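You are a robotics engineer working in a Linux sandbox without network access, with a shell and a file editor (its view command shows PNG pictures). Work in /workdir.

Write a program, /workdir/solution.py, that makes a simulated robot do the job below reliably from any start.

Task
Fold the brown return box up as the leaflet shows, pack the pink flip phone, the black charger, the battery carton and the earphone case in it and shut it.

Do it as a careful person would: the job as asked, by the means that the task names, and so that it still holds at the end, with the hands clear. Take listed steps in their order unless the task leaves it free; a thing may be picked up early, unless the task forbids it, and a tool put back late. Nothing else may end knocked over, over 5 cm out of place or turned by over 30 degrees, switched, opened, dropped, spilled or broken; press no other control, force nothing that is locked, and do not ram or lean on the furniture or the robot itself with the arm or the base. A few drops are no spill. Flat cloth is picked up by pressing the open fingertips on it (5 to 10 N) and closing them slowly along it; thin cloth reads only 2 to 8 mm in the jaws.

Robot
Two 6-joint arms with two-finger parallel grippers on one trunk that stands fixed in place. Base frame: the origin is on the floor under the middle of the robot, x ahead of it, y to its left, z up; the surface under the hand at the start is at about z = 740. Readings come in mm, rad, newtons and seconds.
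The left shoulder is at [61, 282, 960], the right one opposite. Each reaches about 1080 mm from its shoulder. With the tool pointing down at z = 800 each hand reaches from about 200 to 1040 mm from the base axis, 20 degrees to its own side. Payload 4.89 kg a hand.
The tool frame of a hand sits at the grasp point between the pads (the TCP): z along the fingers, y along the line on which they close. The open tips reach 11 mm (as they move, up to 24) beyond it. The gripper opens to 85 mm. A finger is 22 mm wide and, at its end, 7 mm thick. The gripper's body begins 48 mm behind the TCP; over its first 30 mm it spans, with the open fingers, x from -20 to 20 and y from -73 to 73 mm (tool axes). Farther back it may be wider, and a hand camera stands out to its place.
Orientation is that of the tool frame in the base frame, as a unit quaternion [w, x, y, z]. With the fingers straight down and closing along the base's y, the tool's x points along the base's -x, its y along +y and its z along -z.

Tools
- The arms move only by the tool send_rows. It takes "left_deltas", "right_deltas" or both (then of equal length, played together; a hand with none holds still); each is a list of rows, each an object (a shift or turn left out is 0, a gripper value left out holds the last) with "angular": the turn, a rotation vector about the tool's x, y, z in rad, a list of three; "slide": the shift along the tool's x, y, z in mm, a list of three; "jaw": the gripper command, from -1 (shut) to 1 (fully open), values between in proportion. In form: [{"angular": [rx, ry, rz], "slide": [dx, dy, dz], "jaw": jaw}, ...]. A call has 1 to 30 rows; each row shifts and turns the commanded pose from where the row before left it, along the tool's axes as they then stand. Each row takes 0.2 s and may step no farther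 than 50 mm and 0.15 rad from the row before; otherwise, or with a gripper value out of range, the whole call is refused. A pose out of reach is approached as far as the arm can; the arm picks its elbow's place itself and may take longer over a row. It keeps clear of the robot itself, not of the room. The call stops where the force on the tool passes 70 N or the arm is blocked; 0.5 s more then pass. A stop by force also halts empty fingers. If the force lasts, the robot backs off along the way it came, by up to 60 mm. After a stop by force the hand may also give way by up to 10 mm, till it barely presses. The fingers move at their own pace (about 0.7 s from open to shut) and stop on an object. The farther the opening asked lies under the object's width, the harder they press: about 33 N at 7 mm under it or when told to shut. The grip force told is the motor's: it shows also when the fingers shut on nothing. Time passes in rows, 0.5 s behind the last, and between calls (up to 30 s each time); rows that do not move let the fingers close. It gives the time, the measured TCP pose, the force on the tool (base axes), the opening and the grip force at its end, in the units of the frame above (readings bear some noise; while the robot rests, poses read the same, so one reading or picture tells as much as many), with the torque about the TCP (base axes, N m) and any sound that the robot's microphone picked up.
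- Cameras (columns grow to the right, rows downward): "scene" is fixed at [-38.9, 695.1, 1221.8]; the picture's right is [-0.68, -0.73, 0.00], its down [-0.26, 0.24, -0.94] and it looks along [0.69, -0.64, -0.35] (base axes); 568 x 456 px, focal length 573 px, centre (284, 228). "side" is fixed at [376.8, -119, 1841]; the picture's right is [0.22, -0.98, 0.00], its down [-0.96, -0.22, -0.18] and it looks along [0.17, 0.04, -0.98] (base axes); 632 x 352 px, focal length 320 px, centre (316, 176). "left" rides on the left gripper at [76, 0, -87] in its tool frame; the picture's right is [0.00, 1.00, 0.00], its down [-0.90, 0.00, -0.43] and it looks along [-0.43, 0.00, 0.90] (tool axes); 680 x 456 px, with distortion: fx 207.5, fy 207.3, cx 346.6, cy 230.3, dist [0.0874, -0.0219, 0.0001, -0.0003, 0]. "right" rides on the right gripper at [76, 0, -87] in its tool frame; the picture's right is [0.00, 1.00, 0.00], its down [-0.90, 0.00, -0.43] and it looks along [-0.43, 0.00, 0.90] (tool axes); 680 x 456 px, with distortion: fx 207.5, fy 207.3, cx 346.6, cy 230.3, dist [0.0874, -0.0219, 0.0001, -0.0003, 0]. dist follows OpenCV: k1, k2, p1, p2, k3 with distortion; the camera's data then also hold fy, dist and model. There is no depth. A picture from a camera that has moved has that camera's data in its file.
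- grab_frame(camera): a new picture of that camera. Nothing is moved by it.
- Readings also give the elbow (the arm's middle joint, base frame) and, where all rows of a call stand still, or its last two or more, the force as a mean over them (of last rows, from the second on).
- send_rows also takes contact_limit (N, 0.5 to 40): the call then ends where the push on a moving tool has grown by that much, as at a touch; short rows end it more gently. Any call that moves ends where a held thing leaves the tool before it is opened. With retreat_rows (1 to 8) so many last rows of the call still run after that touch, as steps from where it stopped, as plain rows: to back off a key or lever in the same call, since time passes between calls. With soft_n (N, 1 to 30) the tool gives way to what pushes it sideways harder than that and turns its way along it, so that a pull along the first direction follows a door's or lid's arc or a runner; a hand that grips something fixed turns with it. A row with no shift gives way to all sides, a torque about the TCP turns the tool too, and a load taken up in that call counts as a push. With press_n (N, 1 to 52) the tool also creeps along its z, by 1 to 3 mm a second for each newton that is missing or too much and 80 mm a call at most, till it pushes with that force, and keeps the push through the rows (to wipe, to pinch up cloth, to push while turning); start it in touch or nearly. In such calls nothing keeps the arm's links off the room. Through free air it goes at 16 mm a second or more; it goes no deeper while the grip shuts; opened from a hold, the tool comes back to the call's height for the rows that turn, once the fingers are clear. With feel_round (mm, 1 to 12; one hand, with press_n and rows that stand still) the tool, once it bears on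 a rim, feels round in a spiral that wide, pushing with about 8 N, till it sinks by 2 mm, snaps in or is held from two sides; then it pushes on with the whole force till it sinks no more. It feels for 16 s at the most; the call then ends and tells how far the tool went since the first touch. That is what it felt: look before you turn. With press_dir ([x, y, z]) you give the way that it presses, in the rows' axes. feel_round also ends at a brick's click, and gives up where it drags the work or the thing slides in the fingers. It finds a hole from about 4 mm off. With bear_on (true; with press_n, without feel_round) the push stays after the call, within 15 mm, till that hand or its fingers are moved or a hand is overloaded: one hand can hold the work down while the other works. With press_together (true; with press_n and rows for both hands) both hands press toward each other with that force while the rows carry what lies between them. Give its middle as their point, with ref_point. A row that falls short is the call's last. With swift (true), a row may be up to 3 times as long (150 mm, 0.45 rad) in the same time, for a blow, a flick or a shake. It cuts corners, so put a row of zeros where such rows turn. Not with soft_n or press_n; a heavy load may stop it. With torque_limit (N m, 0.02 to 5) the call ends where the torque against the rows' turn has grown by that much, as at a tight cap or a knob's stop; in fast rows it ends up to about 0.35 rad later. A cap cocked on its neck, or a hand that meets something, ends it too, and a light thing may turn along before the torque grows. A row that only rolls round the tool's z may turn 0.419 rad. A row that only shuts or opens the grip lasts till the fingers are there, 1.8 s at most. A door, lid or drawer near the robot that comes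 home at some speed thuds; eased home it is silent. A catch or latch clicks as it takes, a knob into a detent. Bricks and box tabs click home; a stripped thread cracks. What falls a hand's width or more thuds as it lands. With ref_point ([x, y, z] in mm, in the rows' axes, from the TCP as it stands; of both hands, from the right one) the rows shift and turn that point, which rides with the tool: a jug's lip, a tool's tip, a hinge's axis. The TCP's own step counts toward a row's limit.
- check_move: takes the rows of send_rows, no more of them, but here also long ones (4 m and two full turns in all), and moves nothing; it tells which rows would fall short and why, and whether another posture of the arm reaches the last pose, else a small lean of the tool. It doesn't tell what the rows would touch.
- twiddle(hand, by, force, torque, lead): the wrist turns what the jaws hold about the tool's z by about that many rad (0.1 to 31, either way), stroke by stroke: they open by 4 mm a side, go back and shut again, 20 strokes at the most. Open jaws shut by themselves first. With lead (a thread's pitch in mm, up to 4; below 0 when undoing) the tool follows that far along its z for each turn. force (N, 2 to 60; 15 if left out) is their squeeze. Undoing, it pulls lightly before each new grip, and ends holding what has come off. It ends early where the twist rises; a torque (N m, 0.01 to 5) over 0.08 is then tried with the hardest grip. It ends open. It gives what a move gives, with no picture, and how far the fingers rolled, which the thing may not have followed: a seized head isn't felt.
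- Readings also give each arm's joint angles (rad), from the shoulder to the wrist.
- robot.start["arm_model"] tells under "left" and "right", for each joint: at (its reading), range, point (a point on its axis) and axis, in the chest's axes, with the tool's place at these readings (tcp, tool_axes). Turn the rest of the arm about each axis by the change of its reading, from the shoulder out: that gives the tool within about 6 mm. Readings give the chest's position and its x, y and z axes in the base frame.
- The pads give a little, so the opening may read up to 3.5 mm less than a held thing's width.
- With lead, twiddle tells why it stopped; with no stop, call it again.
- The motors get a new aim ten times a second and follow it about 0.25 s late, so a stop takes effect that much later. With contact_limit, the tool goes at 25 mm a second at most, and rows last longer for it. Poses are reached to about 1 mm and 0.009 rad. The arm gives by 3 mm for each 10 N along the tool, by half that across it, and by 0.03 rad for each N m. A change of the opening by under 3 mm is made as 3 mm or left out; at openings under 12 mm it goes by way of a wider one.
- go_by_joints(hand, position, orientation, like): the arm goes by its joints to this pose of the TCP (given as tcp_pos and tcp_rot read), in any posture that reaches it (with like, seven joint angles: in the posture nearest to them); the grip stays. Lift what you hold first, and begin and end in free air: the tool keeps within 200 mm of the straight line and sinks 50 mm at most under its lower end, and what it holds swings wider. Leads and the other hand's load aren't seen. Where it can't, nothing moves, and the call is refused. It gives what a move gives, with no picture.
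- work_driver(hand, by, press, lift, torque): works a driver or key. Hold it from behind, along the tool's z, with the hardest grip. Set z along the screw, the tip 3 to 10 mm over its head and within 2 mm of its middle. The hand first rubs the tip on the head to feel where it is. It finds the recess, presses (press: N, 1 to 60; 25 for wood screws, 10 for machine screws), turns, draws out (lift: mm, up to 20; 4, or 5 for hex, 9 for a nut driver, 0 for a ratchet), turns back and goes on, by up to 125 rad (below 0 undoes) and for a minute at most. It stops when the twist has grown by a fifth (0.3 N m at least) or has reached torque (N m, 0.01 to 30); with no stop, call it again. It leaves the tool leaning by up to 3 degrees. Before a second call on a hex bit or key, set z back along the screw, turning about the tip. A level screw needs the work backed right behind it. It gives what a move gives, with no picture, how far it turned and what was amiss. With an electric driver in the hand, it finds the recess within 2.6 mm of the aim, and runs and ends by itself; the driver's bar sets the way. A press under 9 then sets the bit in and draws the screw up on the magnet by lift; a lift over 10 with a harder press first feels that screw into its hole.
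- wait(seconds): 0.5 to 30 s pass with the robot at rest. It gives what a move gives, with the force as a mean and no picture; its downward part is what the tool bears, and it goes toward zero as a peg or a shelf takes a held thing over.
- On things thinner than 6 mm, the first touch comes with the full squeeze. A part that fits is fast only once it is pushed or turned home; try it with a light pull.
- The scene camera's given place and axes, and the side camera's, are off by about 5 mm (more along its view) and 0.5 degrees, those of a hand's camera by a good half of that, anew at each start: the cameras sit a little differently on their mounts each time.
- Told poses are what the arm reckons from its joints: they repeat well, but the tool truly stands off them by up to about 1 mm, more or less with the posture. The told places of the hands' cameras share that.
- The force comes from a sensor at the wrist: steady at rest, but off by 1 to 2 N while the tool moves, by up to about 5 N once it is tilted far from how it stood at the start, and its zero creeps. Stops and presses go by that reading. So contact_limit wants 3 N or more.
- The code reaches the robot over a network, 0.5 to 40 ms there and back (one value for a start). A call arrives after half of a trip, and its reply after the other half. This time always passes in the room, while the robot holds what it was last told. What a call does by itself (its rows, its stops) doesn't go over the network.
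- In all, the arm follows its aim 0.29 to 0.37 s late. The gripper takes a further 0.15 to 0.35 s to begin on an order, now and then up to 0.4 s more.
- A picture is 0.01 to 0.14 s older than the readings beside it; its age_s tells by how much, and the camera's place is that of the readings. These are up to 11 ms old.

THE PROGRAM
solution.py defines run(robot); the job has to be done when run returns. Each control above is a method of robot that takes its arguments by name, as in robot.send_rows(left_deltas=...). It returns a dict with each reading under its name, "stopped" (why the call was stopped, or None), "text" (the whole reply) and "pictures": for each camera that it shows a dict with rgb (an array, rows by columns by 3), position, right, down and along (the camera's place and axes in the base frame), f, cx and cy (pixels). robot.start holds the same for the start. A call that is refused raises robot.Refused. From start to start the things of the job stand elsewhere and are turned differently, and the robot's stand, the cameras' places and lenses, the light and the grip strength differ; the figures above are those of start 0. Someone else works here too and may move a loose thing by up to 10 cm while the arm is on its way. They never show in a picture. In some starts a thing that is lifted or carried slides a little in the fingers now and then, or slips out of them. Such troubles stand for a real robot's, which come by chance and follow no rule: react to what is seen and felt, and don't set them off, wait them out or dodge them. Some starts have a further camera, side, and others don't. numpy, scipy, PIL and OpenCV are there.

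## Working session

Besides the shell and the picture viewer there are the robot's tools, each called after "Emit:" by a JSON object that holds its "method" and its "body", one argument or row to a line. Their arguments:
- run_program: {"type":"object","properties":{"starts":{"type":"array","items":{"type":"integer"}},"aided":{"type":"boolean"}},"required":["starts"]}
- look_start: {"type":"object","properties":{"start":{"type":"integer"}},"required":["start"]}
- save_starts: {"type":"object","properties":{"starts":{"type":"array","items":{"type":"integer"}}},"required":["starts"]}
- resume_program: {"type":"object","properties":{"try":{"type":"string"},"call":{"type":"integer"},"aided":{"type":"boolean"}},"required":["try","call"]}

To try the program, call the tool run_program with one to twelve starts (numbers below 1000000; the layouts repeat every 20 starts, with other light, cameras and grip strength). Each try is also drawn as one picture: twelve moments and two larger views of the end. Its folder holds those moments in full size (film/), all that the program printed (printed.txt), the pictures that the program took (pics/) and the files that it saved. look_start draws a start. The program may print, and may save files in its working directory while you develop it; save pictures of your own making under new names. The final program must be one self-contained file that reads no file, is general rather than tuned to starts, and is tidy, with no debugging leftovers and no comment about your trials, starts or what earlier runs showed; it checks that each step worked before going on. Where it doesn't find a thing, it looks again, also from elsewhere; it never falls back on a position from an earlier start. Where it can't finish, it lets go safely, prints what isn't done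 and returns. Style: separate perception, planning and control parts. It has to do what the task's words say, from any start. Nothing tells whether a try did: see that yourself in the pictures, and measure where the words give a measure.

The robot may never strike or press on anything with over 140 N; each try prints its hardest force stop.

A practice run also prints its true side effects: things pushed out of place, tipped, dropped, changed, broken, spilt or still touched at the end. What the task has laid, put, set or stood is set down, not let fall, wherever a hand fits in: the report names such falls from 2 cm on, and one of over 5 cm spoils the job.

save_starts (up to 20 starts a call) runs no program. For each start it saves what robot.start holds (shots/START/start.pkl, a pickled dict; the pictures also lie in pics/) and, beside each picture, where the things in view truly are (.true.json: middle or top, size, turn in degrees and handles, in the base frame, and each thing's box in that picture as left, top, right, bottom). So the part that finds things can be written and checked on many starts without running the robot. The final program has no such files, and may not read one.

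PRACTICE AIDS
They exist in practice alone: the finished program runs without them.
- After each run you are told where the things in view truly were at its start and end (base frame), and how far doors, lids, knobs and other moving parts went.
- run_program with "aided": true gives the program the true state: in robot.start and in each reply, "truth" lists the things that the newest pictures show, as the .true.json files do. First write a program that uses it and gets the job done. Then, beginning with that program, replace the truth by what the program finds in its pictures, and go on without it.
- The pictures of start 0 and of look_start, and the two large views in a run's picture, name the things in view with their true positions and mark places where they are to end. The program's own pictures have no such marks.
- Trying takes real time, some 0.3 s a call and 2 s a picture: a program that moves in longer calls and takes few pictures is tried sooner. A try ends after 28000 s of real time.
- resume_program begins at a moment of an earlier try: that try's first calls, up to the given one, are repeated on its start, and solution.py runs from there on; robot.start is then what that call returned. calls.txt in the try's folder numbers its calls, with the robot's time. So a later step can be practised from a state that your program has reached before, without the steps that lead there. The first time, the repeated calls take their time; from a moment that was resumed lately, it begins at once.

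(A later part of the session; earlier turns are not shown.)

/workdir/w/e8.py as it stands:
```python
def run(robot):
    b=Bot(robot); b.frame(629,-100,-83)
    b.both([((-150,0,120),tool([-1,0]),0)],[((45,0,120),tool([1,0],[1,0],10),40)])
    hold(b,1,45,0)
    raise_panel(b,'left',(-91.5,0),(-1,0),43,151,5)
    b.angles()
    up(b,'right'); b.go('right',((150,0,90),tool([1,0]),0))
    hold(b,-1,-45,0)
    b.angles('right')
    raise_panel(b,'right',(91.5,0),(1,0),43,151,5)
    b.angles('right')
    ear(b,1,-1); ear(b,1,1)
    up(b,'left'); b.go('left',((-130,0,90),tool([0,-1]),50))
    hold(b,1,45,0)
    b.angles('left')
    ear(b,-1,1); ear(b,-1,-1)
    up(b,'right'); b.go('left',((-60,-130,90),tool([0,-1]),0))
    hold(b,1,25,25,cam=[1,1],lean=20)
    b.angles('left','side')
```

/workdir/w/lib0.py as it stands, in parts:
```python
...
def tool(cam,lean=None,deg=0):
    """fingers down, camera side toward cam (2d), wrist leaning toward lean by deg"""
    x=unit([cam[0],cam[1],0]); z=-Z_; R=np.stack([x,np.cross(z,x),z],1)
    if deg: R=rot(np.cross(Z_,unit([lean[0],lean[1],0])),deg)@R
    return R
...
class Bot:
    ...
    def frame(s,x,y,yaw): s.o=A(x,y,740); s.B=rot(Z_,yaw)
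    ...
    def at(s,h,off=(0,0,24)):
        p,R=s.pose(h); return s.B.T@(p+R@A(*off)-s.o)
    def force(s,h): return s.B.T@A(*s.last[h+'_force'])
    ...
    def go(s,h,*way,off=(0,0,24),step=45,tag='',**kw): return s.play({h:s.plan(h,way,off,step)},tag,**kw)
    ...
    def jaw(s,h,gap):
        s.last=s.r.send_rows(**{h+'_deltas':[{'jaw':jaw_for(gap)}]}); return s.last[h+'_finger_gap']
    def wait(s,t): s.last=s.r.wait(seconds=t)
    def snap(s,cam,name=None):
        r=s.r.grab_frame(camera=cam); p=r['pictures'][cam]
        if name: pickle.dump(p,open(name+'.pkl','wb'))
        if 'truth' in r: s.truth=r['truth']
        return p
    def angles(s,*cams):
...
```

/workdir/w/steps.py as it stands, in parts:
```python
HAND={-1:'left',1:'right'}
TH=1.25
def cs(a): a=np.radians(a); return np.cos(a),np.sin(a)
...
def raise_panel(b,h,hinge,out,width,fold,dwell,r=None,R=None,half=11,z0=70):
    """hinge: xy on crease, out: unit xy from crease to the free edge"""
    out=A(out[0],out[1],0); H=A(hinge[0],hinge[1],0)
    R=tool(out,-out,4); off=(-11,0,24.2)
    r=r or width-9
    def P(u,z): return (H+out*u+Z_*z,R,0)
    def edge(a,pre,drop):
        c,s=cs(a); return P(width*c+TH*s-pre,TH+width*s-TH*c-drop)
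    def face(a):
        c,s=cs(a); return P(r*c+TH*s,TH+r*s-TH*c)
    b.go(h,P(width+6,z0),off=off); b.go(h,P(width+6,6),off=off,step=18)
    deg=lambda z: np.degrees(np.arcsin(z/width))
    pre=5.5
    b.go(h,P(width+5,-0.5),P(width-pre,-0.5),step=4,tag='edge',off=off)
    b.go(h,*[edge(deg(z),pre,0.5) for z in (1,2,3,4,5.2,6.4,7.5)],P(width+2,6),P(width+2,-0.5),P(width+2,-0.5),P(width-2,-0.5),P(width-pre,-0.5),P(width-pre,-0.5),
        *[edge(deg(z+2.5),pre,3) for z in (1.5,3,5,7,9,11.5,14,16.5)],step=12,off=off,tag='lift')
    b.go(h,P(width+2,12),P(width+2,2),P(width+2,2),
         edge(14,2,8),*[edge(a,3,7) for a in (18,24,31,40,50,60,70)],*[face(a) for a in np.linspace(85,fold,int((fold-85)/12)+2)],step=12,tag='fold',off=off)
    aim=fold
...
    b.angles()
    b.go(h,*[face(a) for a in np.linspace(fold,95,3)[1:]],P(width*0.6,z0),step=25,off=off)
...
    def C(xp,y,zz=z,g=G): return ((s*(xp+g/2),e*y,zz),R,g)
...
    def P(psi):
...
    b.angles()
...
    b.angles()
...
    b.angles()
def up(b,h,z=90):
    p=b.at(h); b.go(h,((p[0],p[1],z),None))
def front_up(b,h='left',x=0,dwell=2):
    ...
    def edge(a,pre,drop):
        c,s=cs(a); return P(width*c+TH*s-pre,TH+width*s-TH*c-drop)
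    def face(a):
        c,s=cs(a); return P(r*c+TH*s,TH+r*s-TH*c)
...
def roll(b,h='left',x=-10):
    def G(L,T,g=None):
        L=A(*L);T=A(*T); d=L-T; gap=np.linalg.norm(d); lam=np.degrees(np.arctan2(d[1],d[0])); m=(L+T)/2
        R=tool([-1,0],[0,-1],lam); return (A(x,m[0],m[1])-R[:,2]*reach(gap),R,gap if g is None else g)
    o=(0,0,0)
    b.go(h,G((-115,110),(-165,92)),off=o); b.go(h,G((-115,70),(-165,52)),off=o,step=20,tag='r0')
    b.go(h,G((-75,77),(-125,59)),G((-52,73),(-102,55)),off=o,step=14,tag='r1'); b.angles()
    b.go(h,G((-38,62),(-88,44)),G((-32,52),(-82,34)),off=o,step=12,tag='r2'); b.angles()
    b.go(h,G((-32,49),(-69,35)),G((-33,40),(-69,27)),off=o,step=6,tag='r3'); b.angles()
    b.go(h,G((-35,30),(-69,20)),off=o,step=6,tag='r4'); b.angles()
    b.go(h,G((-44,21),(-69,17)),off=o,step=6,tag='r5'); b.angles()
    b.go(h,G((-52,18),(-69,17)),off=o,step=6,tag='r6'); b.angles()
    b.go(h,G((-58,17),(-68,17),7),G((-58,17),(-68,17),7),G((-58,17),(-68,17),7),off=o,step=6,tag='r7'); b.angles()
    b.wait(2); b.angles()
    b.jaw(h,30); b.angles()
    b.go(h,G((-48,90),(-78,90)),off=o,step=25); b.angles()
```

```bash
cd /workdir; python3 - <<'EOF'
s=open('w/steps.py').read()
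i=s.index("    aim=fold\n"); j=s.index("    b.go(h,*[face(a) for a in np.linspace(fold,95,3)")
s=s[:i]+"""    aim=fold
    for k in range(dwell):
        q=b.at(h,off)-H; got=np.degrees(np.arctan2(q[2]-TH,q@out)+np.arcsin(TH/r)); print('got %.1f aim %.1f'%(got,aim),b.force(h))
        aim+=np.clip(fold-got,-2,7); b.go(h,face(aim),face(aim),off=off,step=3)
    b.angles()
"""+s[j:]
i=s.index("def ear("); j=s.index("def up(")
s=s[:i]+"""def ear(b,s,e,g_end=13,dwell=3):
    h=HAND[s]; R=tool([0,-1]); RL=tool([0,-1],[s,0],18); r=38; z=14; G=50; off=(0,0,22)
    def C(xp,y,zz=z,g=G): return ((s*(xp+g/2),e*y,zz),R,g)
    def L(xp,y,zz=10): return ((s*xp,e*y,zz),RL,0)
    def P(psi):
        c,sn=cs(psi); return C(95-r*sn,63.5+r*c,z,g=G if psi<=90 else 102-(95-r*sn))
    b.go(h,L(140,97,76),off=off)
    b.go(h,L(140,97),off=off,step=18)
    b.go(h,L(115,99),L(100,100),L(85,99),L(72,95),off=off,step=8,tag='cross')
    b.angles()
    b.go(h,C(66,92,g=25),*[P(a) for a in (55,70,85,100,115,130)],C(71,30,g=32),C(72,23,g=28),C(93.5-g_end,23,g=g_end),*[C(93.5-g_end,23,g=g_end)]*dwell,off=off,step=15,tag='ear')
    b.angles()
    b.go(h,*[C(74,23,g=21)]*2,C(74,8,g=21),C(74,-8,g=21),C(74,-8,g=21),C(74,-8,74,g=21),off=off,step=20)
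    b.angles()
"""+s[j:]
open('w/steps.py','w').write(s)
EOF
sed -i 's/43,153,4/43,151,5/' w/e8.py
cat w/lib0.py w/steps.py w/e8.py > solution.py
```

```text
(no output)
```

Emit:
{"method": "run_program", "body": {
  "starts": [9],
  "aided": true
}}

```text
start 9: the program ran to its end; ended at 130 s after 66 calls; force stops 0; side effects: bx is still touched; picture: runs/018_start9/film.png
truly, at the start (base frame, mm): brown return box middle [629.0, -100.0, 741.0], turned -83.0 degrees; pink flip phone middle [537.0, 185.0, 749.0], turned -157.0 degrees; brown return box inside top [631.0, -100.0, 743.0], turned -83.0 degrees; black charger middle [765.0, 135.0, 751.0], turned -138.0 degrees; battery carton middle [707.0, -326.0, 748.0], turned -56.0 degrees; earphone case middle [620.0, -394.0, 750.0], turned -144.0 degrees; brown return box left back ear middle [702.0, 23.0, 741.0], turned to 0.0 degrees (shut 90.0, open 0.0); brown return box left lid wing middle [788.0, 24.0, 741.0], turned to 0.0 degrees (shut 90.0, open 0.0); brown return box left side middle [615.0, 12.0, 741.0], turned to 0.0 degrees (shut 90.0, open 0.0); brown return box right front ear middle [554.0, -224.0, 741.0], turned to -0.0 degrees (shut 90.0, open 0.0); brown return box right side middle [644.0, -213.0, 741.0], turned to 0.0 degrees (shut 90.0, open 0.0); brown return box left front ear middle [525.0, 0.0, 741.0], turned to -0.0 degrees (shut 90.0, open 0.0); leaflet middle [1037.0, 152.0, 873.0], turned -89.0 degrees; brown return box back wall middle [717.0, -89.0, 741.0], turned to -0.0 degrees (shut 90.0, open 0.0); blue charging lead middle [756.0, 485.0, 742.0]; brown return box right back ear middle [731.0, -201.0, 741.0], turned to 0.0 degrees (shut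 90.0, open 0.0)
truly, at the end (base frame, mm): brown return box middle [632.0, -101.0, 741.0], turned -83.0 degrees; pink flip phone middle [537.0, 185.0, 749.0], turned -157.0 degrees; brown return box inside top [633.0, -101.0, 743.0], turned -83.0 degrees; black charger middle [765.0, 135.0, 751.0], turned -138.0 degrees; battery carton middle [707.0, -326.0, 748.0], turned -56.0 degrees; earphone case middle [620.0, -394.0, 750.0], turned -144.0 degrees; brown return box right back ear middle [703.0, -160.0, 763.0], turned to 90.6 degrees (shut 90.0, open 0.0); brown return box right side middle [643.0, -192.0, 763.0], turned to 88.7 degrees (shut 90.0, open 0.0); brown return box back wall middle [719.0, -90.0, 741.0], turned to 0.0 degrees (shut 90.0, open 0.0); brown return box right front ear middle [577.0, -173.0, 764.0], turned to 90.5 degrees (shut 90.0, open 0.0); brown return box left back ear middle [685.0, -25.0, 765.0], turned to 91.5 degrees (shut 90.0, open 0.0); brown return box left front ear middle [562.0, -43.0, 765.0], turned to 92.1 degrees (shut 90.0, open 0.0); brown return box front wall middle [544.0, -112.0, 742.0], turned to 0.0 degrees (shut 90.0, open 0.0); brown return box left side middle [620.0, -8.0, 763.0], turned to 85.1 degrees (shut 90.0, open 0.0); brown return box inner wall middle [495.0, -118.0, 742.0], turned to -0.0 degrees (shut 90.0, open 0.0); brown return box wall top middle [519.0, -115.0, 742.0], turned to -0.0 degrees (shut 90.0, open 0.0)
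truly, parts that move: brown return box left back ear turns from 90 (shut) to 0 (open) degrees: 0 at the start, -52.9 to 169.9 on the way, 91.5 at the end; brown return box left lid wing turns from 90 (shut) to 0 (open) degrees: 0 at the start, 0 to 0 on the way, 0 at the end; brown return box left side turns from 90 (shut) to 0 (open) degrees: 0 at the start, 0 to 152.8 on the way, 85.1 at the end; brown return box right front ear turns from 90 (shut) to 0 (open) degrees: -0 at the start, -59.4 to 168.2 on the way, 90.5 at the end; brown return box right side turns from 90 (shut) to 0 (open) degrees: 0 at the start, 0 to 155 on the way, 88.7 at the end; brown return box left front ear turns from 90 (shut) to 0 (open) degrees: -0 at the start, -52.9 to 170.1 on the way, 92.1 at the end; brown return box back wall turns from 90 (shut) to 0 (open) degrees: -0 at the start, -0 to -0 on the way, 0 at the end; brown return box right back ear turns from 90 (shut) to 0 (open) degrees: 0 at the start, -59.4 to 168.6 on the way, 90.6 at the end
0, 0)
edge r [146.2  -0.3   1.5] e [ 5.8 -0.4  1. ] F [16.9  0.4  2.7] g 0.0
lift r [142.1  -0.1  17.2] e [ 5.6 -0.2  0.1] F [16.4  1.   0.2] g 0.0
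fold r [76.1 -0.1 24.6] e [ 2.6 -0.1  4.8] F [ 9.5 -1.6 10.6] g 0.0
got 141.9 aim 151.0 [ 9.5 -1.6 10.6]
got 147.6 aim 158.0 [ 9.2 -2.2 12.1]
got 151.7 aim 161.4 [ 8.2 -1.7 10.9]
got 155.1 aim 160.7 [ 4.5 -1.2  7.9]
got 153.9 aim 158.7 [2.4 0.4 5.9]
  ANG 55.8 lbe=-25 lfe=-24 ls=87 rbe=-56 rfe=-56 rs=153 (array([0.2, 2. , 1. ]), -83.0, 0)
  ANG 57.3 lbe=-25 lfe=-24 ls=87 rbe=-29 rfe=-29 rs=88 (array([0.2, 2. , 1. ]), -83.0, 0)
cross r [ 71.7 -95.4   8.8] e [ 0.3 -0.3  0.7] F [-0.1  0.5 -0.2] g 0.0
  ANG 64.7 lbe=-25 lfe=-24 ls=87 rbe=-29 rfe=50 rs=88 (array([0.2, 2. , 1. ]), -83.0, 0)
ear r [ 87.2 -23.5  12.1] e [ 0.2 -0.4  0.1] F [-0.6  0.4  0.2] g 13.3
  ANG 68.6 lbe=-25 lfe=-24 ls=87 rbe=-29 rfe=168 rs=89 (array([0.2, 2. , 1. ]), -83.0, 0)
  ANG 71.5 lbe=-25 lfe=-24 ls=87 rbe=-29 rfe=91 rs=88 (array([0.2, 2. , 1. ]), -83.0, 0)
cross r [72.  95.1  8.2] e [0.6 0.  0.1] F [-0.4  0.8 -0.2] g 0.0
  ANG 77.9 lbe=-25 lfe=-24 ls=87 rbe=56 rs=90 (array([1.2, 1.9, 1. ]), -83.0, 0)
ear r [87.2 22.6 12. ] e [ 0.1 -0.3  0. ] F [-0.8  1.4 -0.5] g 12.8
  ANG 81.8 lbe=-24 lfe=-24 ls=87 rbe=169 rfe=91 rs=89 (array([1.2, 1.9, 1. ]), -83.0, 0)
  ANG 84.7 lbe=-24 lfe=-24 ls=87 rbe=91 rfe=91 rs=89 (array([1.2, 1.9, 1. ]), -83.0, 0)
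hold r [45.6  0.7  2.4] e [ 0.9  0.8 11.5] F [-2.5 -2.7 27.2] g 42.3
  ANG 95.8 lbe=-24 lfe=-24 ls=87 rbe=91 rfe=91 rs=89 (array([1.2, 1.9, 1. ]), -83.0, 0)
cross l [-71.5  94.7   8.9] e [-0.1 -0.3  0.8] F [-1.9  0.3  0.9] g 0.0
  ANG 103.0 lbe=55 ls=89 rbe=91 rfe=91 rs=89 (array([1.2, 1.9, 1. ]), -83.0, 0)
ear l [-87.3  22.8  12. ] e [-0.2 -0.3  0. ] F [ 0.2 -0.1 -0.6] g 13.3
  ANG 106.9 lbe=170 lfe=-24 ls=87 rbe=91 rfe=90 rs=89 (array([1.2, 1.9, 1. ]), -83.0, 0)
  ANG 109.8 lbe=92 lfe=-24 ls=85 rbe=91 rfe=90 rs=89 (array([1.4, 2.9, 1. ]), -83.0, 0)
cross l [-72.4 -95.2   8. ] e [-0.9 -0.3 -0. ] F [-1.3 -0.  -0.1] g 0.0
  ANG 115.3 lbe=92 lfe=47 ls=89 rbe=91 rfe=90 rs=89 (array([1.4, 2.9, 1. ]), -83.0, 0)
ear l [-87.6 -23.4  12.3] e [-0.6 -0.4  0.3] F [ 0.2 -0.   0.2] g 13.3
  ANG 119.2 lbe=92 lfe=170 ls=86 rbe=91 rfe=90 rs=89 (array([1.4, 2.9, 1. ]), -83.0, 0)
  ANG 122.2 lbe=92 lfe=92 ls=85 rbe=91 rfe=90 rs=89 (array([1.4, 2.9, 1. ]), -83.0, 0)
hold r [24.3 25.   4.7] e [-0.1  0.6 11.8] F [-3.4 -5.1 28.5] g 42.0
  ANG 129.5 lbe=92 lfe=92 ls=85 rbe=91 rfe=90 rs=89 (array([1.4, 2.9, 1. ]), -83.0, 0)
```

```bash
cd /workdir; d=$(ls -d runs/* | tail -1); echo $d; head -32 $d/printed.txt | cut -c1-150
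```

```text
runs/018_start9
hold r [44.9  1.4  2.6] e [ 0.3  1.3 11.6] F [-0.1 -2.9 26.8] g 42.0
edge l [-144.8   -0.1    1.1] e [-4.6 -0.2  0.6] F [-12.5   0.4   4. ] g 0.0
lift l [-141.4    0.3   16. ] e [-5.   0.3 -1.1] F [-12.4   0.7  -0.7] g 0.0
fold l [-76.1  -0.2  23.9] e [-2.6 -0.2  4.1] F [-9.3 -1.2 10.3] g 0.0
got 142.8 aim 151.0 [-9.3 -1.2 10.3]
got 149.2 aim 158.0 [-10.1  -1.9  13.4]
got 151.5 aim 159.8 [-7.7 -2.1 13. ]
got 153.7 aim 159.4 [-5.3 -1.3  9.6]
got 153.7 aim 157.4 [-4.3 -1.4  8. ]
  ANG 26.7 lbe=-50 lfe=-50 ls=151 (array([1.1, 0.9, 1. ]), -83.0, 0)
  ANG 29.1 lbe=-25 lfe=-24 ls=87 (array([1.1, 0.9, 1. ]), -83.0, 0)
hold l [-44.2   0.5   2.6] e [ 0.3  0.6 11.6] F [-3.7 -3.4 26.9] g 42.3
  ANG 36.5 lbe=-25 lfe=-24 ls=87 (array([1.1, 0.9, 1. ]), -83.0, 0)
edge r [146.2  -0.3   1.5] e [ 5.8 -0.4  1. ] F [16.9  0.4  2.7] g 0.0
lift r [142.1  -0.1  17.2] e [ 5.6 -0.2  0.1] F [16.4  1.   0.2] g 0.0
fold r [76.1 -0.1 24.6] e [ 2.6 -0.1  4.8] F [ 9.5 -1.6 10.6] g 0.0
got 141.9 aim 151.0 [ 9.5 -1.6 10.6]
got 147.6 aim 158.0 [ 9.2 -2.2 12.1]
got 151.7 aim 161.4 [ 8.2 -1.7 10.9]
got 155.1 aim 160.7 [ 4.5 -1.2  7.9]
got 153.9 aim 158.7 [2.4 0.4 5.9]
  ANG 55.8 lbe=-25 lfe=-24 ls=87 rbe=-56 rfe=-56 rs=153 (array([0.2, 2. , 1. ]), -83.0, 0)
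  ANG 57.3 lbe=-25 lfe=-24 ls=87 rbe=-29 rfe=-29 rs=88 (array([0.2, 2. , 1. ]), -83.0, 0)
cross r [ 71.7 -95.4   8.8] e [ 0.3 -0.3  0.7] F [-0.1  0.5 -0.2] g 0.0
  ANG 64.7 lbe=-25 lfe=-24 ls=87 rbe=-29 rfe=50 rs=88 (array([0.2, 2. , 1. ]), -83.0, 0)
ear r [ 87.2 -23.5  12.1] e [ 0.2 -0.4  0.1] F [-0.6  0.4  0.2] g 13.3
  ANG 68.6 lbe=-25 lfe=-24 ls=87 rbe=-29 rfe=168 rs=89 (array([0.2, 2. , 1. ]), -83.0, 0)
  ANG 71.5 lbe=-25 lfe=-24 ls=87 rbe=-29 rfe=91 rs=88 (array([0.2, 2. , 1. ]), -83.0, 0)
cross r [72.  95.1  8.2] e [0.6 0.  0.1] F [-0.4  0.8 -0.2] g 0.0
  ANG 77.9 lbe=-25 lfe=-24 ls=87 rbe=56 rs=90 (array([1.2, 1.9, 1. ]), -83.0, 0)
ear r [87.2 22.6 12. ] e [ 0.1 -0.3  0. ] F [-0.8  1.4 -0.5] g 12.8
  ANG 81.8 lbe=-24 lfe=-24 ls=87 rbe=169 rfe=91 rs=89 (array([1.2, 1.9, 1. ]), -83.0, 0)
```

```bash
cd /workdir; cat >> w/lib0.py <<'EOF'
def retruth(b):
    for t in b.last.get('truth',[])+getattr(b,'truth',[]):
        if t['name']=='brown return box':
            b.frame(t['centre'][0],t['centre'][1],t['yaw']); print('frame',t['centre'],t['yaw']); return
EOF
python3 - <<'EOF'
s=open('/workdir/w/steps.py').read()
s=s.replace("""    b.angles()
    b.go(h,*[edge(a,4,4) for a in (15,19,24)]""","""    b.angles(); retruth(b)
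    b.go(h,*[edge(a,4,4) for a in (15,19,24)]""")
open('/workdir/w/steps.py','w').write(s)
EOF
cat > w/e7.py <<'EOF'
def run(robot):
    b=Bot(robot); b.frame(632,-101,-83)
    b.angles('left')
    front_up(b)
    b.snap('left','a')
    roll(b)
    b.angles('left','side')
EOF
cat w/lib0.py w/steps.py w/e7.py > solution.py
```

```text
(no output)
```

Emit:
{"method": "resume_program", "body": {
  "try": "018_start9",
  "call": 66,
  "aided": true
}}

```text
start 9: the program ran to its end; ended at 171 s after 25 calls; force stops 0; side effects: bx is still touched; picture: runs/019_start9/film.png
truly, at the start (base frame, mm): brown return box middle [629.0, -100.0, 741.0], turned -83.0 degrees; pink flip phone middle [537.0, 185.0, 749.0], turned -157.0 degrees; brown return box inside top [631.0, -100.0, 743.0], turned -83.0 degrees; black charger middle [765.0, 135.0, 751.0], turned -138.0 degrees; battery carton middle [707.0, -326.0, 748.0], turned -56.0 degrees; earphone case middle [620.0, -394.0, 750.0], turned -144.0 degrees; brown return box left back ear middle [702.0, 23.0, 741.0], turned to 0.0 degrees (shut 90.0, open 0.0); brown return box left lid wing middle [788.0, 24.0, 741.0], turned to 0.0 degrees (shut 90.0, open 0.0); brown return box left side middle [615.0, 12.0, 741.0], turned to 0.0 degrees (shut 90.0, open 0.0); brown return box right front ear middle [554.0, -224.0, 741.0], turned to -0.0 degrees (shut 90.0, open 0.0); brown return box right side middle [644.0, -213.0, 741.0], turned to 0.0 degrees (shut 90.0, open 0.0); brown return box left front ear middle [525.0, 0.0, 741.0], turned to -0.0 degrees (shut 90.0, open 0.0); leaflet middle [1037.0, 152.0, 873.0], turned -89.0 degrees; brown return box back wall middle [717.0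, -89.0, 741.0], turned to -0.0 degrees (shut 90.0, open 0.0); blue charging lead middle [756.0, 485.0, 742.0]; brown return box right back ear middle [731.0, -201.0, 741.0], turned to 0.0 degrees (shut 90.0, open 0.0)
truly, at the end (base frame, mm): brown return box middle [634.0, -101.0, 741.0], turned -83.0 degrees; pink flip phone middle [537.0, 185.0, 749.0], turned -157.0 degrees; brown return box inside top [636.0, -101.0, 743.0], turned -83.0 degrees; black charger middle [765.0, 135.0, 751.0], turned -138.0 degrees; battery carton middle [707.0, -326.0, 748.0], turned -56.0 degrees; earphone case middle [620.0, -394.0, 750.0], turned -144.0 degrees; brown return box right back ear middle [705.0, -160.0, 763.0], turned to 90.6 degrees (shut 90.0, open 0.0); brown return box inner wall middle [561.0, -110.0, 795.0], turned to 32.9 degrees (shut 90.0, open 0.0); brown return box right side middle [646.0, -192.0, 763.0], turned to 88.7 degrees (shut 90.0, open 0.0); brown return box back wall middle [722.0, -90.0, 742.0], turned to 0.0 degrees (shut 90.0, open 0.0); brown return box wall top middle [543.0, -112.0, 779.0], turned to 56.7 degrees (shut 90.0, open 0.0); brown return box front wall middle [555.0, -111.0, 759.0], turned to 52.2 degrees (shut 90.0, open 0.0); brown return box right front ear middle [579.0, -173.0, 764.0], turned to 89.1 degrees (shut 90.0, open 0.0); brown return box left front ear middle [563.0, -44.0, 764.0], turned to 89.0 degrees (shut 90.0, open 0.0); brown return box left back ear middle [688.0, -26.0, 764.0], turned to 91.5 degrees (shut 90.0, open 0.0); brown return box left side middle [623.0, -9.0, 763.0], turned to 87.9 degrees (shut 90.0, open 0.0)
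truly, parts that move: brown return box left back ear turns from 90 (shut) to 0 (open) degrees: 0 at the start, -52.9 to 169.9 on the way, 91.5 at the end; brown return box left lid wing turns from 90 (shut) to 0 (open) degrees: 0 at the start, 0 to 0 on the way, 0 at the end; brown return box left side turns from 90 (shut) to 0 (open) degrees: 0 at the start, 0 to 152.8 on the way, 87.9 at the end; brown return box right front ear turns from 90 (shut) to 0 (open) degrees: -0 at the start, -59.4 to 168.2 on the way, 89.1 at the end; brown return box right side turns from 90 (shut) to 0 (open) degrees: 0 at the start, 0 to 155 on the way, 88.7 at the end; brown return box left front ear turns from 90 (shut) to 0 (open) degrees: -0 at the start, -52.9 to 170.1 on the way, 89 at the end; brown return box back wall turns from 90 (shut) to 0 (open) degrees: -0 at the start, -0 to -0 on the way, 0 at the end; brown return box right back ear turns from 90 (shut) to 0 (open) degrees: 0 at the start, -59.4 to 168.6 on the way, 90.6 at the end
[-0.2 -3.4 -1.1] F [ 0.7 -7.9 -0.4] g 0.0
  ANG 138.9 fw=6 iw=4 lbe=92 lfe=92 ls=85 rbe=91 rfe=90 rs=89 wt=5 (array([0.2, 2. , 1. ]), -83.0, 0)
frame [634.0, -101.0, 741.0] -83.0
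fold l [  -0.4 -108.1   79.5] e [-0.4 -1.4 -0.4] F [-0.1 -2.5  2. ] g 0.0
  ANG 142.0 fw=56 iw=10 lbe=92 lfe=92 ls=85 rbe=91 rfe=90 rs=89 wt=20 (array([0., 0., 1.]), -83.0, 0)
fold l [ -0.9 -53.   76.4] e [-0.8 -0.5 -0. ] F [-0.4 -3.4  2.9] g 0.0
  ANG 144.3 fw=91 iw=13 lbe=92 lfe=93 ls=85 rbe=91 rfe=93 rs=89 wt=28 (array([0.1, 1. , 1. ]), -83.0, 0)
fold l [ -0.6 -38.9  55.9] e [-0.6  1.   0.9] F [0.  0.4 3.6] g 0.0
  ANG 145.8 fw=91 iw=13 lbe=92 lfe=95 ls=86 rbe=91 rfe=94 rs=88 wt=65 (array([0.1, 1. , 1. ]), -83.0, 0)
  ANG 150.3 fw=50 iw=1 lbe=92 lfe=92 ls=86 rbe=91 rfe=91 rs=88 wt=34 (array([0.1, 1. , 1. ]), -83.0, 0)
r0 l [ -10.8 -138.4   55.9] e [-0.7  0.  -0.6] F [-0.   0.7  0.9] g 53.2
r1 l [-10.5 -76.2  58.7] e [-0.4 -0.8 -0.8] F [ 0.3 -1.5  0.2] g 52.9
  ANG 156.2 fw=86 iw=2 lbe=92 lfe=92 ls=86 rbe=91 rfe=91 rs=88 wt=42 (array([0.1, 1. , 1. ]), -83.0, 0)
r2 l [-10.2 -56.   39.8] e [-0.2 -0.6  1.3] F [-1.2 -1.2  4.1] g 54.1
  ANG 157.6 fw=91 iw=9 lbe=92 lfe=94 ls=87 rbe=91 rfe=92 rs=88 wt=70 (array([0.1, 1. , 1. ]), -83.0, 0)
r3 l [-10.4 -50.6  32.5] e [-0.5 -0.5  1.1] F [-0.8 -1.8  4.8] g 38.8
  ANG 158.9 fw=91 iw=10 lbe=92 lfe=94 ls=89 rbe=91 rfe=91 rs=89 wt=90 (array([0.1, 1. , 1. ]), -83.0, 0)
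r4 l [-10.6 -50.8  26.3] e [-0.6  0.5  3.2] F [-1.4 -0.3  8.6] g 36.7
  ANG 160.6 fw=91 iw=18 lbe=92 lfe=93 ls=91 rbe=91 rfe=90 rs=90 wt=98 (array([0.1, 1. , 1. ]), -83.0, 0)
r5 l [-10.3 -54.8  21.7] e [-0.3  1.4  3.7] F [0.1 2.3 7.5] g 25.7
  ANG 162.2 fw=91 iw=42 lbe=92 lfe=92 ls=91 rbe=91 rfe=90 rs=90 wt=98 (array([0.1, 1. , 1. ]), -83.0, 0)
r6 l [-10.5 -57.8  19.9] e [-0.5  2.3  2.8] F [2.5 5.5 5.7] g 19.6
  ANG 163.8 fw=90 iw=57 lbe=92 lfe=91 ls=91 rbe=91 rfe=90 rs=90 wt=98 (array([0., 0., 1.]), -83.0, 0)
r7 l [-10.5 -58.5  20.3] e [-0.5  3.9  3.5] F [-0.6  6.8  7.2] g 19.2
  ANG 165.1 fw=89 iw=59 lbe=92 lfe=90 ls=91 rbe=91 rfe=90 rs=90 wt=98 (array([0., 0., 1.]), -83.0, 0)
  ANG 167.6 fw=88 iw=60 lbe=92 lfe=90 ls=91 rbe=91 rfe=90 rs=90 wt=98 (array([0., 0., 1.]), -83.0, 0)
  ANG 169.8 fw=88 iw=49 lbe=92 lfe=90 ls=91 rbe=91 rfe=90 rs=90 wt=95 (array([0., 0., 1.]), -83.0, 0)
  ANG 171.1 fw=52 iw=33 lbe=92 lfe=89 ls=88 rbe=91 rfe=89 rs=89 wt=57 (array([0., 0., 1.]), -83.0, 0)
  ANG 171.1 fw=52 iw=33 lbe=92 lfe=89 ls=88 rbe=91 rfe=89 rs=89 wt=57 (array([0., 0., 1.]), -83.0, 0)
```

```bash
cd /workdir; sed -n 64,95p runs/019_start9/calls.txt; python3 - <<'EOF'
s=open('/workdir/w/steps.py').read()
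i=s.index("    b.go(h,G((-35,30),(-69,20))")
s=s[:i]+"""    b.go(h,G((-33,30),(-68.5,20)),G((-35,20),(-68.5,14)),off=o,step=6,tag='r4'); b.angles()
    b.go(h,G((-38,12),(-68.5,9)),G((-41,6.5),(-68.5,6.5)),off=o,step=4,tag='r5'); b.angles()
    for y in(-45,-49,-53,-57):
        b.go(h,G((y,6),(-68,6)),G((y,6),(-68,6)),off=o,step=6,tag='r6'); b.angles()
    b.go(h,*[G((-58,6),(-68,6),6)]*5,off=o,step=6,tag='r7'); b.angles()
    b.wait(2); b.angles()
    b.jaw(h,20); b.angles()
    b.go(h,G((-53,90),(-73,90)),off=o,step=25); b.angles()
"""
open('/workdir/w/steps.py','w').write(s)
EOF
cat > w/e7.py <<'EOF'
def run(robot):
    b=Bot(robot); b.frame(634,-101,-83)
    b.angles('left')
    roll(b)
    b.angles('left','side')
EOF
cat w/lib0.py w/steps.py w/e7.py > solution.py
```

```text
64 129.5 s send_rows
65 129.6 s grab_frame
66 129.6 s grab_frame
67 129.7 s grab_frame
68 130.8 s send_rows
69 132.3 s send_rows
70 134.0 s send_rows
71 138.9 s send_rows
72 142.0 s send_rows
73 144.3 s send_rows
74 145.8 s send_rows
75 148.4 s wait
76 150.3 s send_rows
77 150.3 s grab_frame
78 153.4 s send_rows
79 154.6 s send_rows
80 156.2 s send_rows
81 157.6 s send_rows
82 158.9 s send_rows
83 160.6 s send_rows
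84 162.2 s send_rows
85 163.8 s send_rows
86 165.1 s send_rows
87 167.6 s wait
88 169.8 s send_rows
89 171.1 s send_rows
90 171.1 s grab_frame
91 171.2 s grab_frame
```

Emit:
{"method": "resume_program", "body": {
  "try": "019_start9",
  "call": 77,
  "aided": true
}}

```text
start 9: the program ran to its end; ended at 178 s after 18 calls; force stops 0; side effects: bx is still touched; picture: runs/020_start9/film.png
truly, at the start (base frame, mm): brown return box middle [629.0, -100.0, 741.0], turned -83.0 degrees; pink flip phone middle [537.0, 185.0, 749.0], turned -157.0 degrees; brown return box inside top [631.0, -100.0, 743.0], turned -83.0 degrees; black charger middle [765.0, 135.0, 751.0], turned -138.0 degrees; battery carton middle [707.0, -326.0, 748.0], turned -56.0 degrees; earphone case middle [620.0, -394.0, 750.0], turned -144.0 degrees; brown return box left back ear middle [702.0, 23.0, 741.0], turned to 0.0 degrees (shut 90.0, open 0.0); brown return box left lid wing middle [788.0, 24.0, 741.0], turned to 0.0 degrees (shut 90.0, open 0.0); brown return box left side middle [615.0, 12.0, 741.0], turned to 0.0 degrees (shut 90.0, open 0.0); brown return box right front ear middle [554.0, -224.0, 741.0], turned to -0.0 degrees (shut 90.0, open 0.0); brown return box right side middle [644.0, -213.0, 741.0], turned to 0.0 degrees (shut 90.0, open 0.0); brown return box left front ear middle [525.0, 0.0, 741.0], turned to -0.0 degrees (shut 90.0, open 0.0); leaflet middle [1037.0, 152.0, 873.0], turned -89.0 degrees; brown return box back wall middle [717.0, -89.0, 741.0], turned to -0.0 degrees (shut 90.0, open 0.0); blue charging lead middle [756.0, 485.0, 742.0]; brown return box right back ear middle [731.0, -201.0, 741.0], turned to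 0.0 degrees (shut 90.0, open 0.0)
truly, at the end (base frame, mm): brown return box middle [634.0, -101.0, 741.0], turned -83.0 degrees; pink flip phone middle [537.0, 185.0, 749.0], turned -157.0 degrees; brown return box inside top [636.0, -101.0, 743.0], turned -83.0 degrees; black charger middle [765.0, 135.0, 751.0], turned -138.0 degrees; battery carton middle [707.0, -326.0, 748.0], turned -56.0 degrees; earphone case middle [620.0, -394.0, 750.0], turned -144.0 degrees; brown return box right back ear middle [705.0, -160.0, 763.0], turned to 90.6 degrees (shut 90.0, open 0.0); brown return box right side middle [646.0, -192.0, 763.0], turned to 89.9 degrees (shut 90.0, open 0.0); brown return box wall top middle [571.0, -109.0, 785.0], turned to 76.6 degrees (shut 90.0, open 0.0); brown return box back wall middle [722.0, -90.0, 742.0], turned to 0.0 degrees (shut 90.0, open 0.0); brown return box inner wall middle [575.0, -108.0, 765.0], turned to 102.2 degrees (shut 90.0, open 0.0); brown return box front wall middle [568.0, -109.0, 763.0], turned to 89.5 degrees (shut 90.0, open 0.0); brown return box left back ear middle [688.0, -26.0, 763.0], turned to 91.5 degrees (shut 90.0, open 0.0); brown return box left side middle [623.0, -10.0, 763.0], turned to 89.8 degrees (shut 90.0, open 0.0); brown return box lid middle [804.0, -80.0, 742.0], turned to -0.0 degrees (shut 90.0, open 0.0); brown return box right lid wing middle [820.0, -182.0, 742.0], turned to 0.0 degrees (shut 90.0, open 0.0)
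truly, parts that move: brown return box left back ear turns from 90 (shut) to 0 (open) degrees: 0 at the start, 0 to 91.5 on the way, 91.5 at the end; brown return box left lid wing turns from 90 (shut) to 0 (open) degrees: 0 at the start, 0 to 0 on the way, 0 at the end; brown return box left side turns from 90 (shut) to 0 (open) degrees: 0 at the start, 0 to 90.6 on the way, 89.8 at the end; brown return box right front ear turns from 90 (shut) to 0 (open) degrees: -0 at the start, -0 to 94 on the way, 89.6 at the end; brown return box right side turns from 90 (shut) to 0 (open) degrees: 0 at the start, 0 to 90.1 on the way, 89.9 at the end; brown return box left front ear turns from 90 (shut) to 0 (open) degrees: -0 at the start, -0 to 95.3 on the way, 89.6 at the end; brown return box back wall turns from 90 (shut) to 0 (open) degrees: -0 at the start, -0 to -0 on the way, 0 at the end; brown return box right back ear turns from 90 (shut) to 0 (open) degrees: 0 at the start, 0 to 90.6 on the way, 90.6 at the end
  ANG 150.3 fw=50 iw=1 lbe=92 lfe=92 ls=86 rbe=91 rfe=91 rs=88 wt=34 (array([0.1, 1. , 1. ]), -83.0, 0)
r0 l [ -10.1 -138.5   55.8] e [-0.  -0.2 -0.7] F [0.  1.1 0.6] g 53.2
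r1 l [-10.3 -76.   59. ] e [-0.2 -0.7 -0.5] F [ 0.1 -1.7  0.2] g 52.9
  ANG 156.4 fw=86 iw=2 lbe=92 lfe=92 ls=86 rbe=91 rfe=91 rs=88 wt=41 (array([0.1, 1. , 1. ]), -83.0, 0)
r2 l [-10.1 -55.7  40.1] e [-0.1 -0.4  1.6] F [-1.1 -2.1  3.8] g 54.1
  ANG 157.8 fw=91 iw=9 lbe=92 lfe=94 ls=87 rbe=91 rfe=92 rs=88 wt=70 (array([0.1, 1. , 1. ]), -83.0, 0)
r3 l [-10.3 -50.5  32.7] e [-0.2 -0.4  1.3] F [-1.5 -1.2  4.9] g 38.4
  ANG 159.1 fw=91 iw=10 lbe=92 lfe=94 ls=89 rbe=91 rfe=91 rs=89 wt=90 (array([0.1, 1. , 1. ]), -83.0, 0)
r4 l [ -9.9 -51.2  17.9] e [0.1 0.1 2.7] F [0.6 1.4 5.7] g 34.9
  ANG 161.2 fw=91 iw=33 lbe=92 lfe=93 ls=91 rbe=91 rfe=90 rs=90 wt=98 (array([0.1, 1. , 1. ]), -83.0, 0)
r5 l [-10.1 -54.    6.8] e [-0.1  0.6  1.5] F [0.9 2.4 4.8] g 28.1
  ANG 162.6 fw=91 iw=55 lbe=92 lfe=92 ls=91 rbe=91 rfe=90 rs=90 wt=98 (array([0.1, 1. , 1. ]), -83.0, 0)
r6 l [-10.  -55.1   6.3] e [-0.   1.2  1.1] F [-0.2  3.4  3.1] g 25.7
  ANG 164.3 fw=89 iw=59 lbe=92 lfe=90 ls=91 rbe=91 rfe=90 rs=90 wt=98 (array([0., 0., 1.]), -83.0, 0)
r6 l [-10.1 -56.2   6.5] e [-0.2  2.   1. ] F [1.8 5.7 1.7] g 24.0
  ANG 166.1 fw=88 iw=64 lbe=92 lfe=90 ls=90 rbe=91 rfe=90 rs=90 wt=95 (array([0., 0., 1.]), -83.0, 0)
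r6 l [-10.  -58.2   6.7] e [-0.   2.   1.1] F [-1.9  4.6  3.2] g 20.1
  ANG 168.1 fw=88 iw=82 lbe=92 lfe=90 ls=90 rbe=91 rfe=90 rs=90 wt=83 (array([0., 0., 1.]), -83.0, 0)
r6 l [ -9.9 -60.4   7. ] e [0.  1.9 1.3] F [-1.4  5.2  3. ] g 16.0
  ANG 170.0 fw=89 iw=96 lbe=92 lfe=90 ls=90 rbe=91 rfe=90 rs=90 wt=74 (array([0., 0., 1.]), -83.0, 0)
r7 l [ -9.9 -63.1   6.9] e [ 0.1 -0.1  1.1] F [ 0.3 -0.2  3.9] g 9.2
  ANG 172.1 fw=90 iw=108 lbe=92 lfe=90 ls=90 rbe=91 rfe=90 rs=90 wt=72 (array([0., 0., 1.]), -83.0, 0)
  ANG 174.7 fw=90 iw=108 lbe=92 lfe=90 ls=90 rbe=91 rfe=90 rs=90 wt=72 (array([0., 0., 1.]), -83.0, 0)
  ANG 176.0 fw=90 iw=103 lbe=92 lfe=90 ls=90 rbe=91 rfe=90 rs=90 wt=76 (array([0., 0., 1.]), -83.0, 0)
  ANG 177.5 fw=90 iw=102 lbe=92 lfe=90 ls=90 rbe=91 rfe=90 rs=90 wt=77 (array([0., 0., 1.]), -83.0, 0)
  ANG 177.5 fw=90 iw=102 lbe=92 lfe=90 ls=90 rbe=91 rfe=90 rs=90 wt=77 (array([0., 0., 1.]), -83.0, 0)
```

```bash
cd /workdir; tail -4 runs/020_start9/calls.txt; cat > w/e9.py <<'EOF'
def run(robot):
    b=Bot(robot); b.frame(634,-101,-83)
    b.angles('left')
    R=tool([-1,0])
    b.go('left',((-10,-61,70),R,0),((-10,-61,52),R,0),step=15)
    for z in (46,43,40,37,34):
        r=b.go('left',((-10,-61,z),R,0),step=3,tag='p'); b.angles()
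    print(r['text']); print(r.keys())
    b.go('left',((-10,-61,90),R,0),step=15); b.angles()
    up(b,'right',120); b.go('right',((150,50,150),tool([1,0]),85))
    b.go('left',((0,-110,70),tool([0,1]),85)); b.snap('left','a'); b.angles('left')
    b.go('left',((0,-70,60),tool([0,1]),85)); b.snap('left','b'); b.angles('left')
    b.go('left',((0,-70,200),tool([0,1]),85)); b.snap('left','c'); b.angles('left')
EOF
cat w/lib0.py w/steps.py w/e9.py > solution.py
```

```text
92 176.0 s send_rows
93 177.5 s send_rows
94 177.5 s grab_frame
95 177.6 s grab_frame
```

Emit:
{"method": "resume_program", "body": {
  "try": "020_start9",
  "call": 95,
  "aided": true
}}

```text
start 9: the program ran to its end; ended at 195 s after 19 calls; force stops 0; side effects: none; picture: runs/021_start9/film.png
truly, at the start (base frame, mm): brown return box middle [629.0, -100.0, 741.0], turned -83.0 degrees; pink flip phone middle [537.0, 185.0, 749.0], turned -157.0 degrees; brown return box inside top [631.0, -100.0, 743.0], turned -83.0 degrees; black charger middle [765.0, 135.0, 751.0], turned -138.0 degrees; battery carton middle [707.0, -326.0, 748.0], turned -56.0 degrees; earphone case middle [620.0, -394.0, 750.0], turned -144.0 degrees; brown return box left back ear middle [702.0, 23.0, 741.0], turned to 0.0 degrees (shut 90.0, open 0.0); brown return box left lid wing middle [788.0, 24.0, 741.0], turned to 0.0 degrees (shut 90.0, open 0.0); brown return box left side middle [615.0, 12.0, 741.0], turned to 0.0 degrees (shut 90.0, open 0.0); brown return box right front ear middle [554.0, -224.0, 741.0], turned to -0.0 degrees (shut 90.0, open 0.0); brown return box right side middle [644.0, -213.0, 741.0], turned to 0.0 degrees (shut 90.0, open 0.0); brown return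 box left front ear middle [525.0, 0.0, 741.0], turned to -0.0 degrees (shut 90.0, open 0.0); leaflet middle [1037.0, 152.0, 873.0], turned -89.0 degrees; brown return box back wall middle [717.0, -89.0, 741.0], turned to -0.0 degrees (shut 90.0, open 0.0); blue charging lead middle [756.0, 485.0, 742.0]; brown return box right back ear middle [731.0, -201.0, 741.0], turned to 0.0 degrees (shut 90.0, open 0.0)
truly, at the end (base frame, mm): brown return box middle [634.0, -101.0, 741.0], turned -83.0 degrees; pink flip phone middle [537.0, 185.0, 749.0], turned -157.0 degrees; brown return box inside top [635.0, -101.0, 743.0], turned -83.0 degrees; black charger middle [765.0, 135.0, 751.0], turned -138.0 degrees; battery carton middle [707.0, -326.0, 748.0], turned -56.0 degrees; earphone case middle [620.0, -394.0, 750.0], turned -144.0 degrees; brown return box right side middle [645.0, -192.0, 763.0], turned to 89.9 degrees (shut 90.0, open 0.0); brown return box right back ear middle [704.0, -160.0, 763.0], turned to 90.6 degrees (shut 90.0, open 0.0); brown return box wall top middle [571.0, -109.0, 784.0], turned to 92.2 degrees (shut 90.0, open 0.0); brown return box front wall middle [567.0, -109.0, 763.0], turned to 89.3 degrees (shut 90.0, open 0.0); brown return box inner wall middle [574.0, -108.0, 763.0], turned to 86.8 degrees (shut 90.0, open 0.0); brown return box right lid wing middle [819.0, -182.0, 742.0], turned to 0.0 degrees (shut 90.0, open 0.0); brown return box left side middle [622.0, -10.0, 763.0], turned to 89.7 degrees (shut 90.0, open 0.0); brown return box back wall middle [721.0, -90.0, 742.0], turned to 0.0 degrees (shut 90.0, open 0.0); brown return box left back ear middle [687.0, -27.0, 763.0], turned to 91.5 degrees (shut 90.0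, open 0.0); brown return box lid middle [804.0, -80.0, 742.0], turned to -0.0 degrees (shut 90.0, open 0.0)
truly, parts that move: brown return box left back ear turns from 90 (shut) to 0 (open) degrees: 0 at the start, 0 to 91.5 on the way, 91.5 at the end; brown return box left lid wing turns from 90 (shut) to 0 (open) degrees: 0 at the start, 0 to 0 on the way, 0 at the end; brown return box left side turns from 90 (shut) to 0 (open) degrees: 0 at the start, 0 to 90.6 on the way, 89.7 at the end; brown return box right front ear turns from 90 (shut) to 0 (open) degrees: -0 at the start, -0 to 91.5 on the way, 89.5 at the end; brown return box right side turns from 90 (shut) to 0 (open) degrees: 0 at the start, 0 to 90.1 on the way, 89.9 at the end; brown return box left front ear turns from 90 (shut) to 0 (open) degrees: -0 at the start, -0 to 94.3 on the way, 89.5 at the end; brown return box back wall turns from 90 (shut) to 0 (open) degrees: -0 at the start, -0 to -0 on the way, 0 at the end; brown return box right back ear turns from 90 (shut) to 0 (open) degrees: 0 at the start, 0 to 90.6 on the way, 90.6 at the end
be=92 lfe=90 ls=90 rbe=91 rfe=90 rs=90 wt=77 (array([0., 0., 1.]), -83.0, 0)
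p l [ -9.7 -60.2  47.1] e [0.3 0.8 1.1] F [ 1.1 -0.5  2.6] g 0.0
  ANG 180.2 fw=90 iw=99 lbe=92 lfe=90 ls=90 rbe=91 rfe=90 rs=90 wt=80 (array([0., 0., 1.]), -83.0, 0)
p l [ -9.8 -60.2  46.7] e [0.2 0.8 3.7] F [-0.6 -0.1  8. ] g 0.0
  ANG 181.1 fw=89 iw=98 lbe=92 lfe=90 ls=90 rbe=91 rfe=90 rs=90 wt=81 (array([0., 0., 1.]), -83.0, 0)
p l [ -9.8 -59.5  46.7] e [0.2 1.5 6.7] F [-1.5 -0.2 14.5] g 0.0
  ANG 182.0 fw=90 iw=98 lbe=92 lfe=90 ls=90 rbe=91 rfe=90 rs=90 wt=81 (array([0., 0., 1.]), -83.0, 0)
p l [ -9.6 -59.1  46. ] e [0.3 1.8 9. ] F [-2.9 -1.  19.2] g 0.0
  ANG 182.9 fw=91 iw=92 lbe=92 lfe=90 ls=90 rbe=91 rfe=90 rs=90 wt=87 (array([0., 0., 1.]), -83.0, 0)
p l [ -9.8 -59.1  45.1] e [ 0.2  1.9 11.1] F [-5.6 -1.  23.1] g 0.0
  ANG 183.8 fw=91 iw=87 lbe=92 lfe=90 ls=90 rbe=91 rfe=90 rs=90 wt=92 (array([0., 0., 1.]), -83.0, 0)
t: 183.8
left_tcp_pos: [574.1, -98.5, 809.1]
left_tcp_rot: [0.001, 0.661, 0.75, 0.001]
left_force: [-1.7, 5.4, 23.1]
left_moment: [0.06, 0.2, -0.01]
left_finger_gap: 0.0
left_grip_force: 17.4
left_joint angles: [0.606, 0.759, 0.0, 1.401, 2.161, 1.573, -0.84]
left_elbow: [296.0, 248.0, 1269.2]
right_tcp_pos: [665.0, -126.6, 766.9]
right_tcp_rot: [-0.057, 0.931, -0.323, -0.159]
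right_force: [-0.5, 1.1, 24.5]
right_moment: [-0.31, -0.13, 0.05]
right_finger_gap: 42.0
right_grip_force: 5.0
right_joint angles: [0.159, 0.771, 0.0, 1.48, 2.019, 1.321, -2.346]
right_elbow: [352.0, -365.8, 1263.9]
left joints allow a turn about the tool's z of: [2.094, -3.84]
chest position: [-0.8, 0.2, 960.0]
chest axes: [[1.0, 0.0, 0.001], [0.0, 1.0, -0.0003], [-0.001, 0.0003, 1.0]]
dict_keys(['stopped', 'text', 't', 'left_tcp_pos', 'left_tcp_rot', 'left_force', 'left_moment', 'left_finger_gap', 'left_grip_force', 'left_joint angles', 'left_elbow', 'right_tcp_pos', 'right_tcp_rot', 'right_force', 'right_moment', 'right_finger_gap', 'right_grip_force', 'right_joint angles', 'right_elbow', "left joints allow a turn about the tool's z of", 'chest position', 'chest axes', 'truth', 'pictures'])
  ANG 185.4 fw=89 iw=87 lbe=92 lfe=90 ls=90 rbe=91 rfe=90 rs=90 wt=92 (array([0., 0., 1.]), -83.0, 0)
  ANG 191.8 fw=89 iw=87 lbe=92 lfe=90 ls=90 rbe=91 rfe=90 rs=90 wt=92 (array([0., 0., 1.]), -83.0, 0)
  ANG 193.8 fw=89 iw=87 lbe=92 lfe=90 ls=90 rbe=91 rfe=90 rs=90 wt=92 (array([0., 0., 1.]), -83.0, 0)
  ANG 195.4 fw=89 iw=87 lfe=90 ls=90 rbe=91 rfe=90 rs=90 wt=92 (array([0., 0., 1.]), -83.0, 0)
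```

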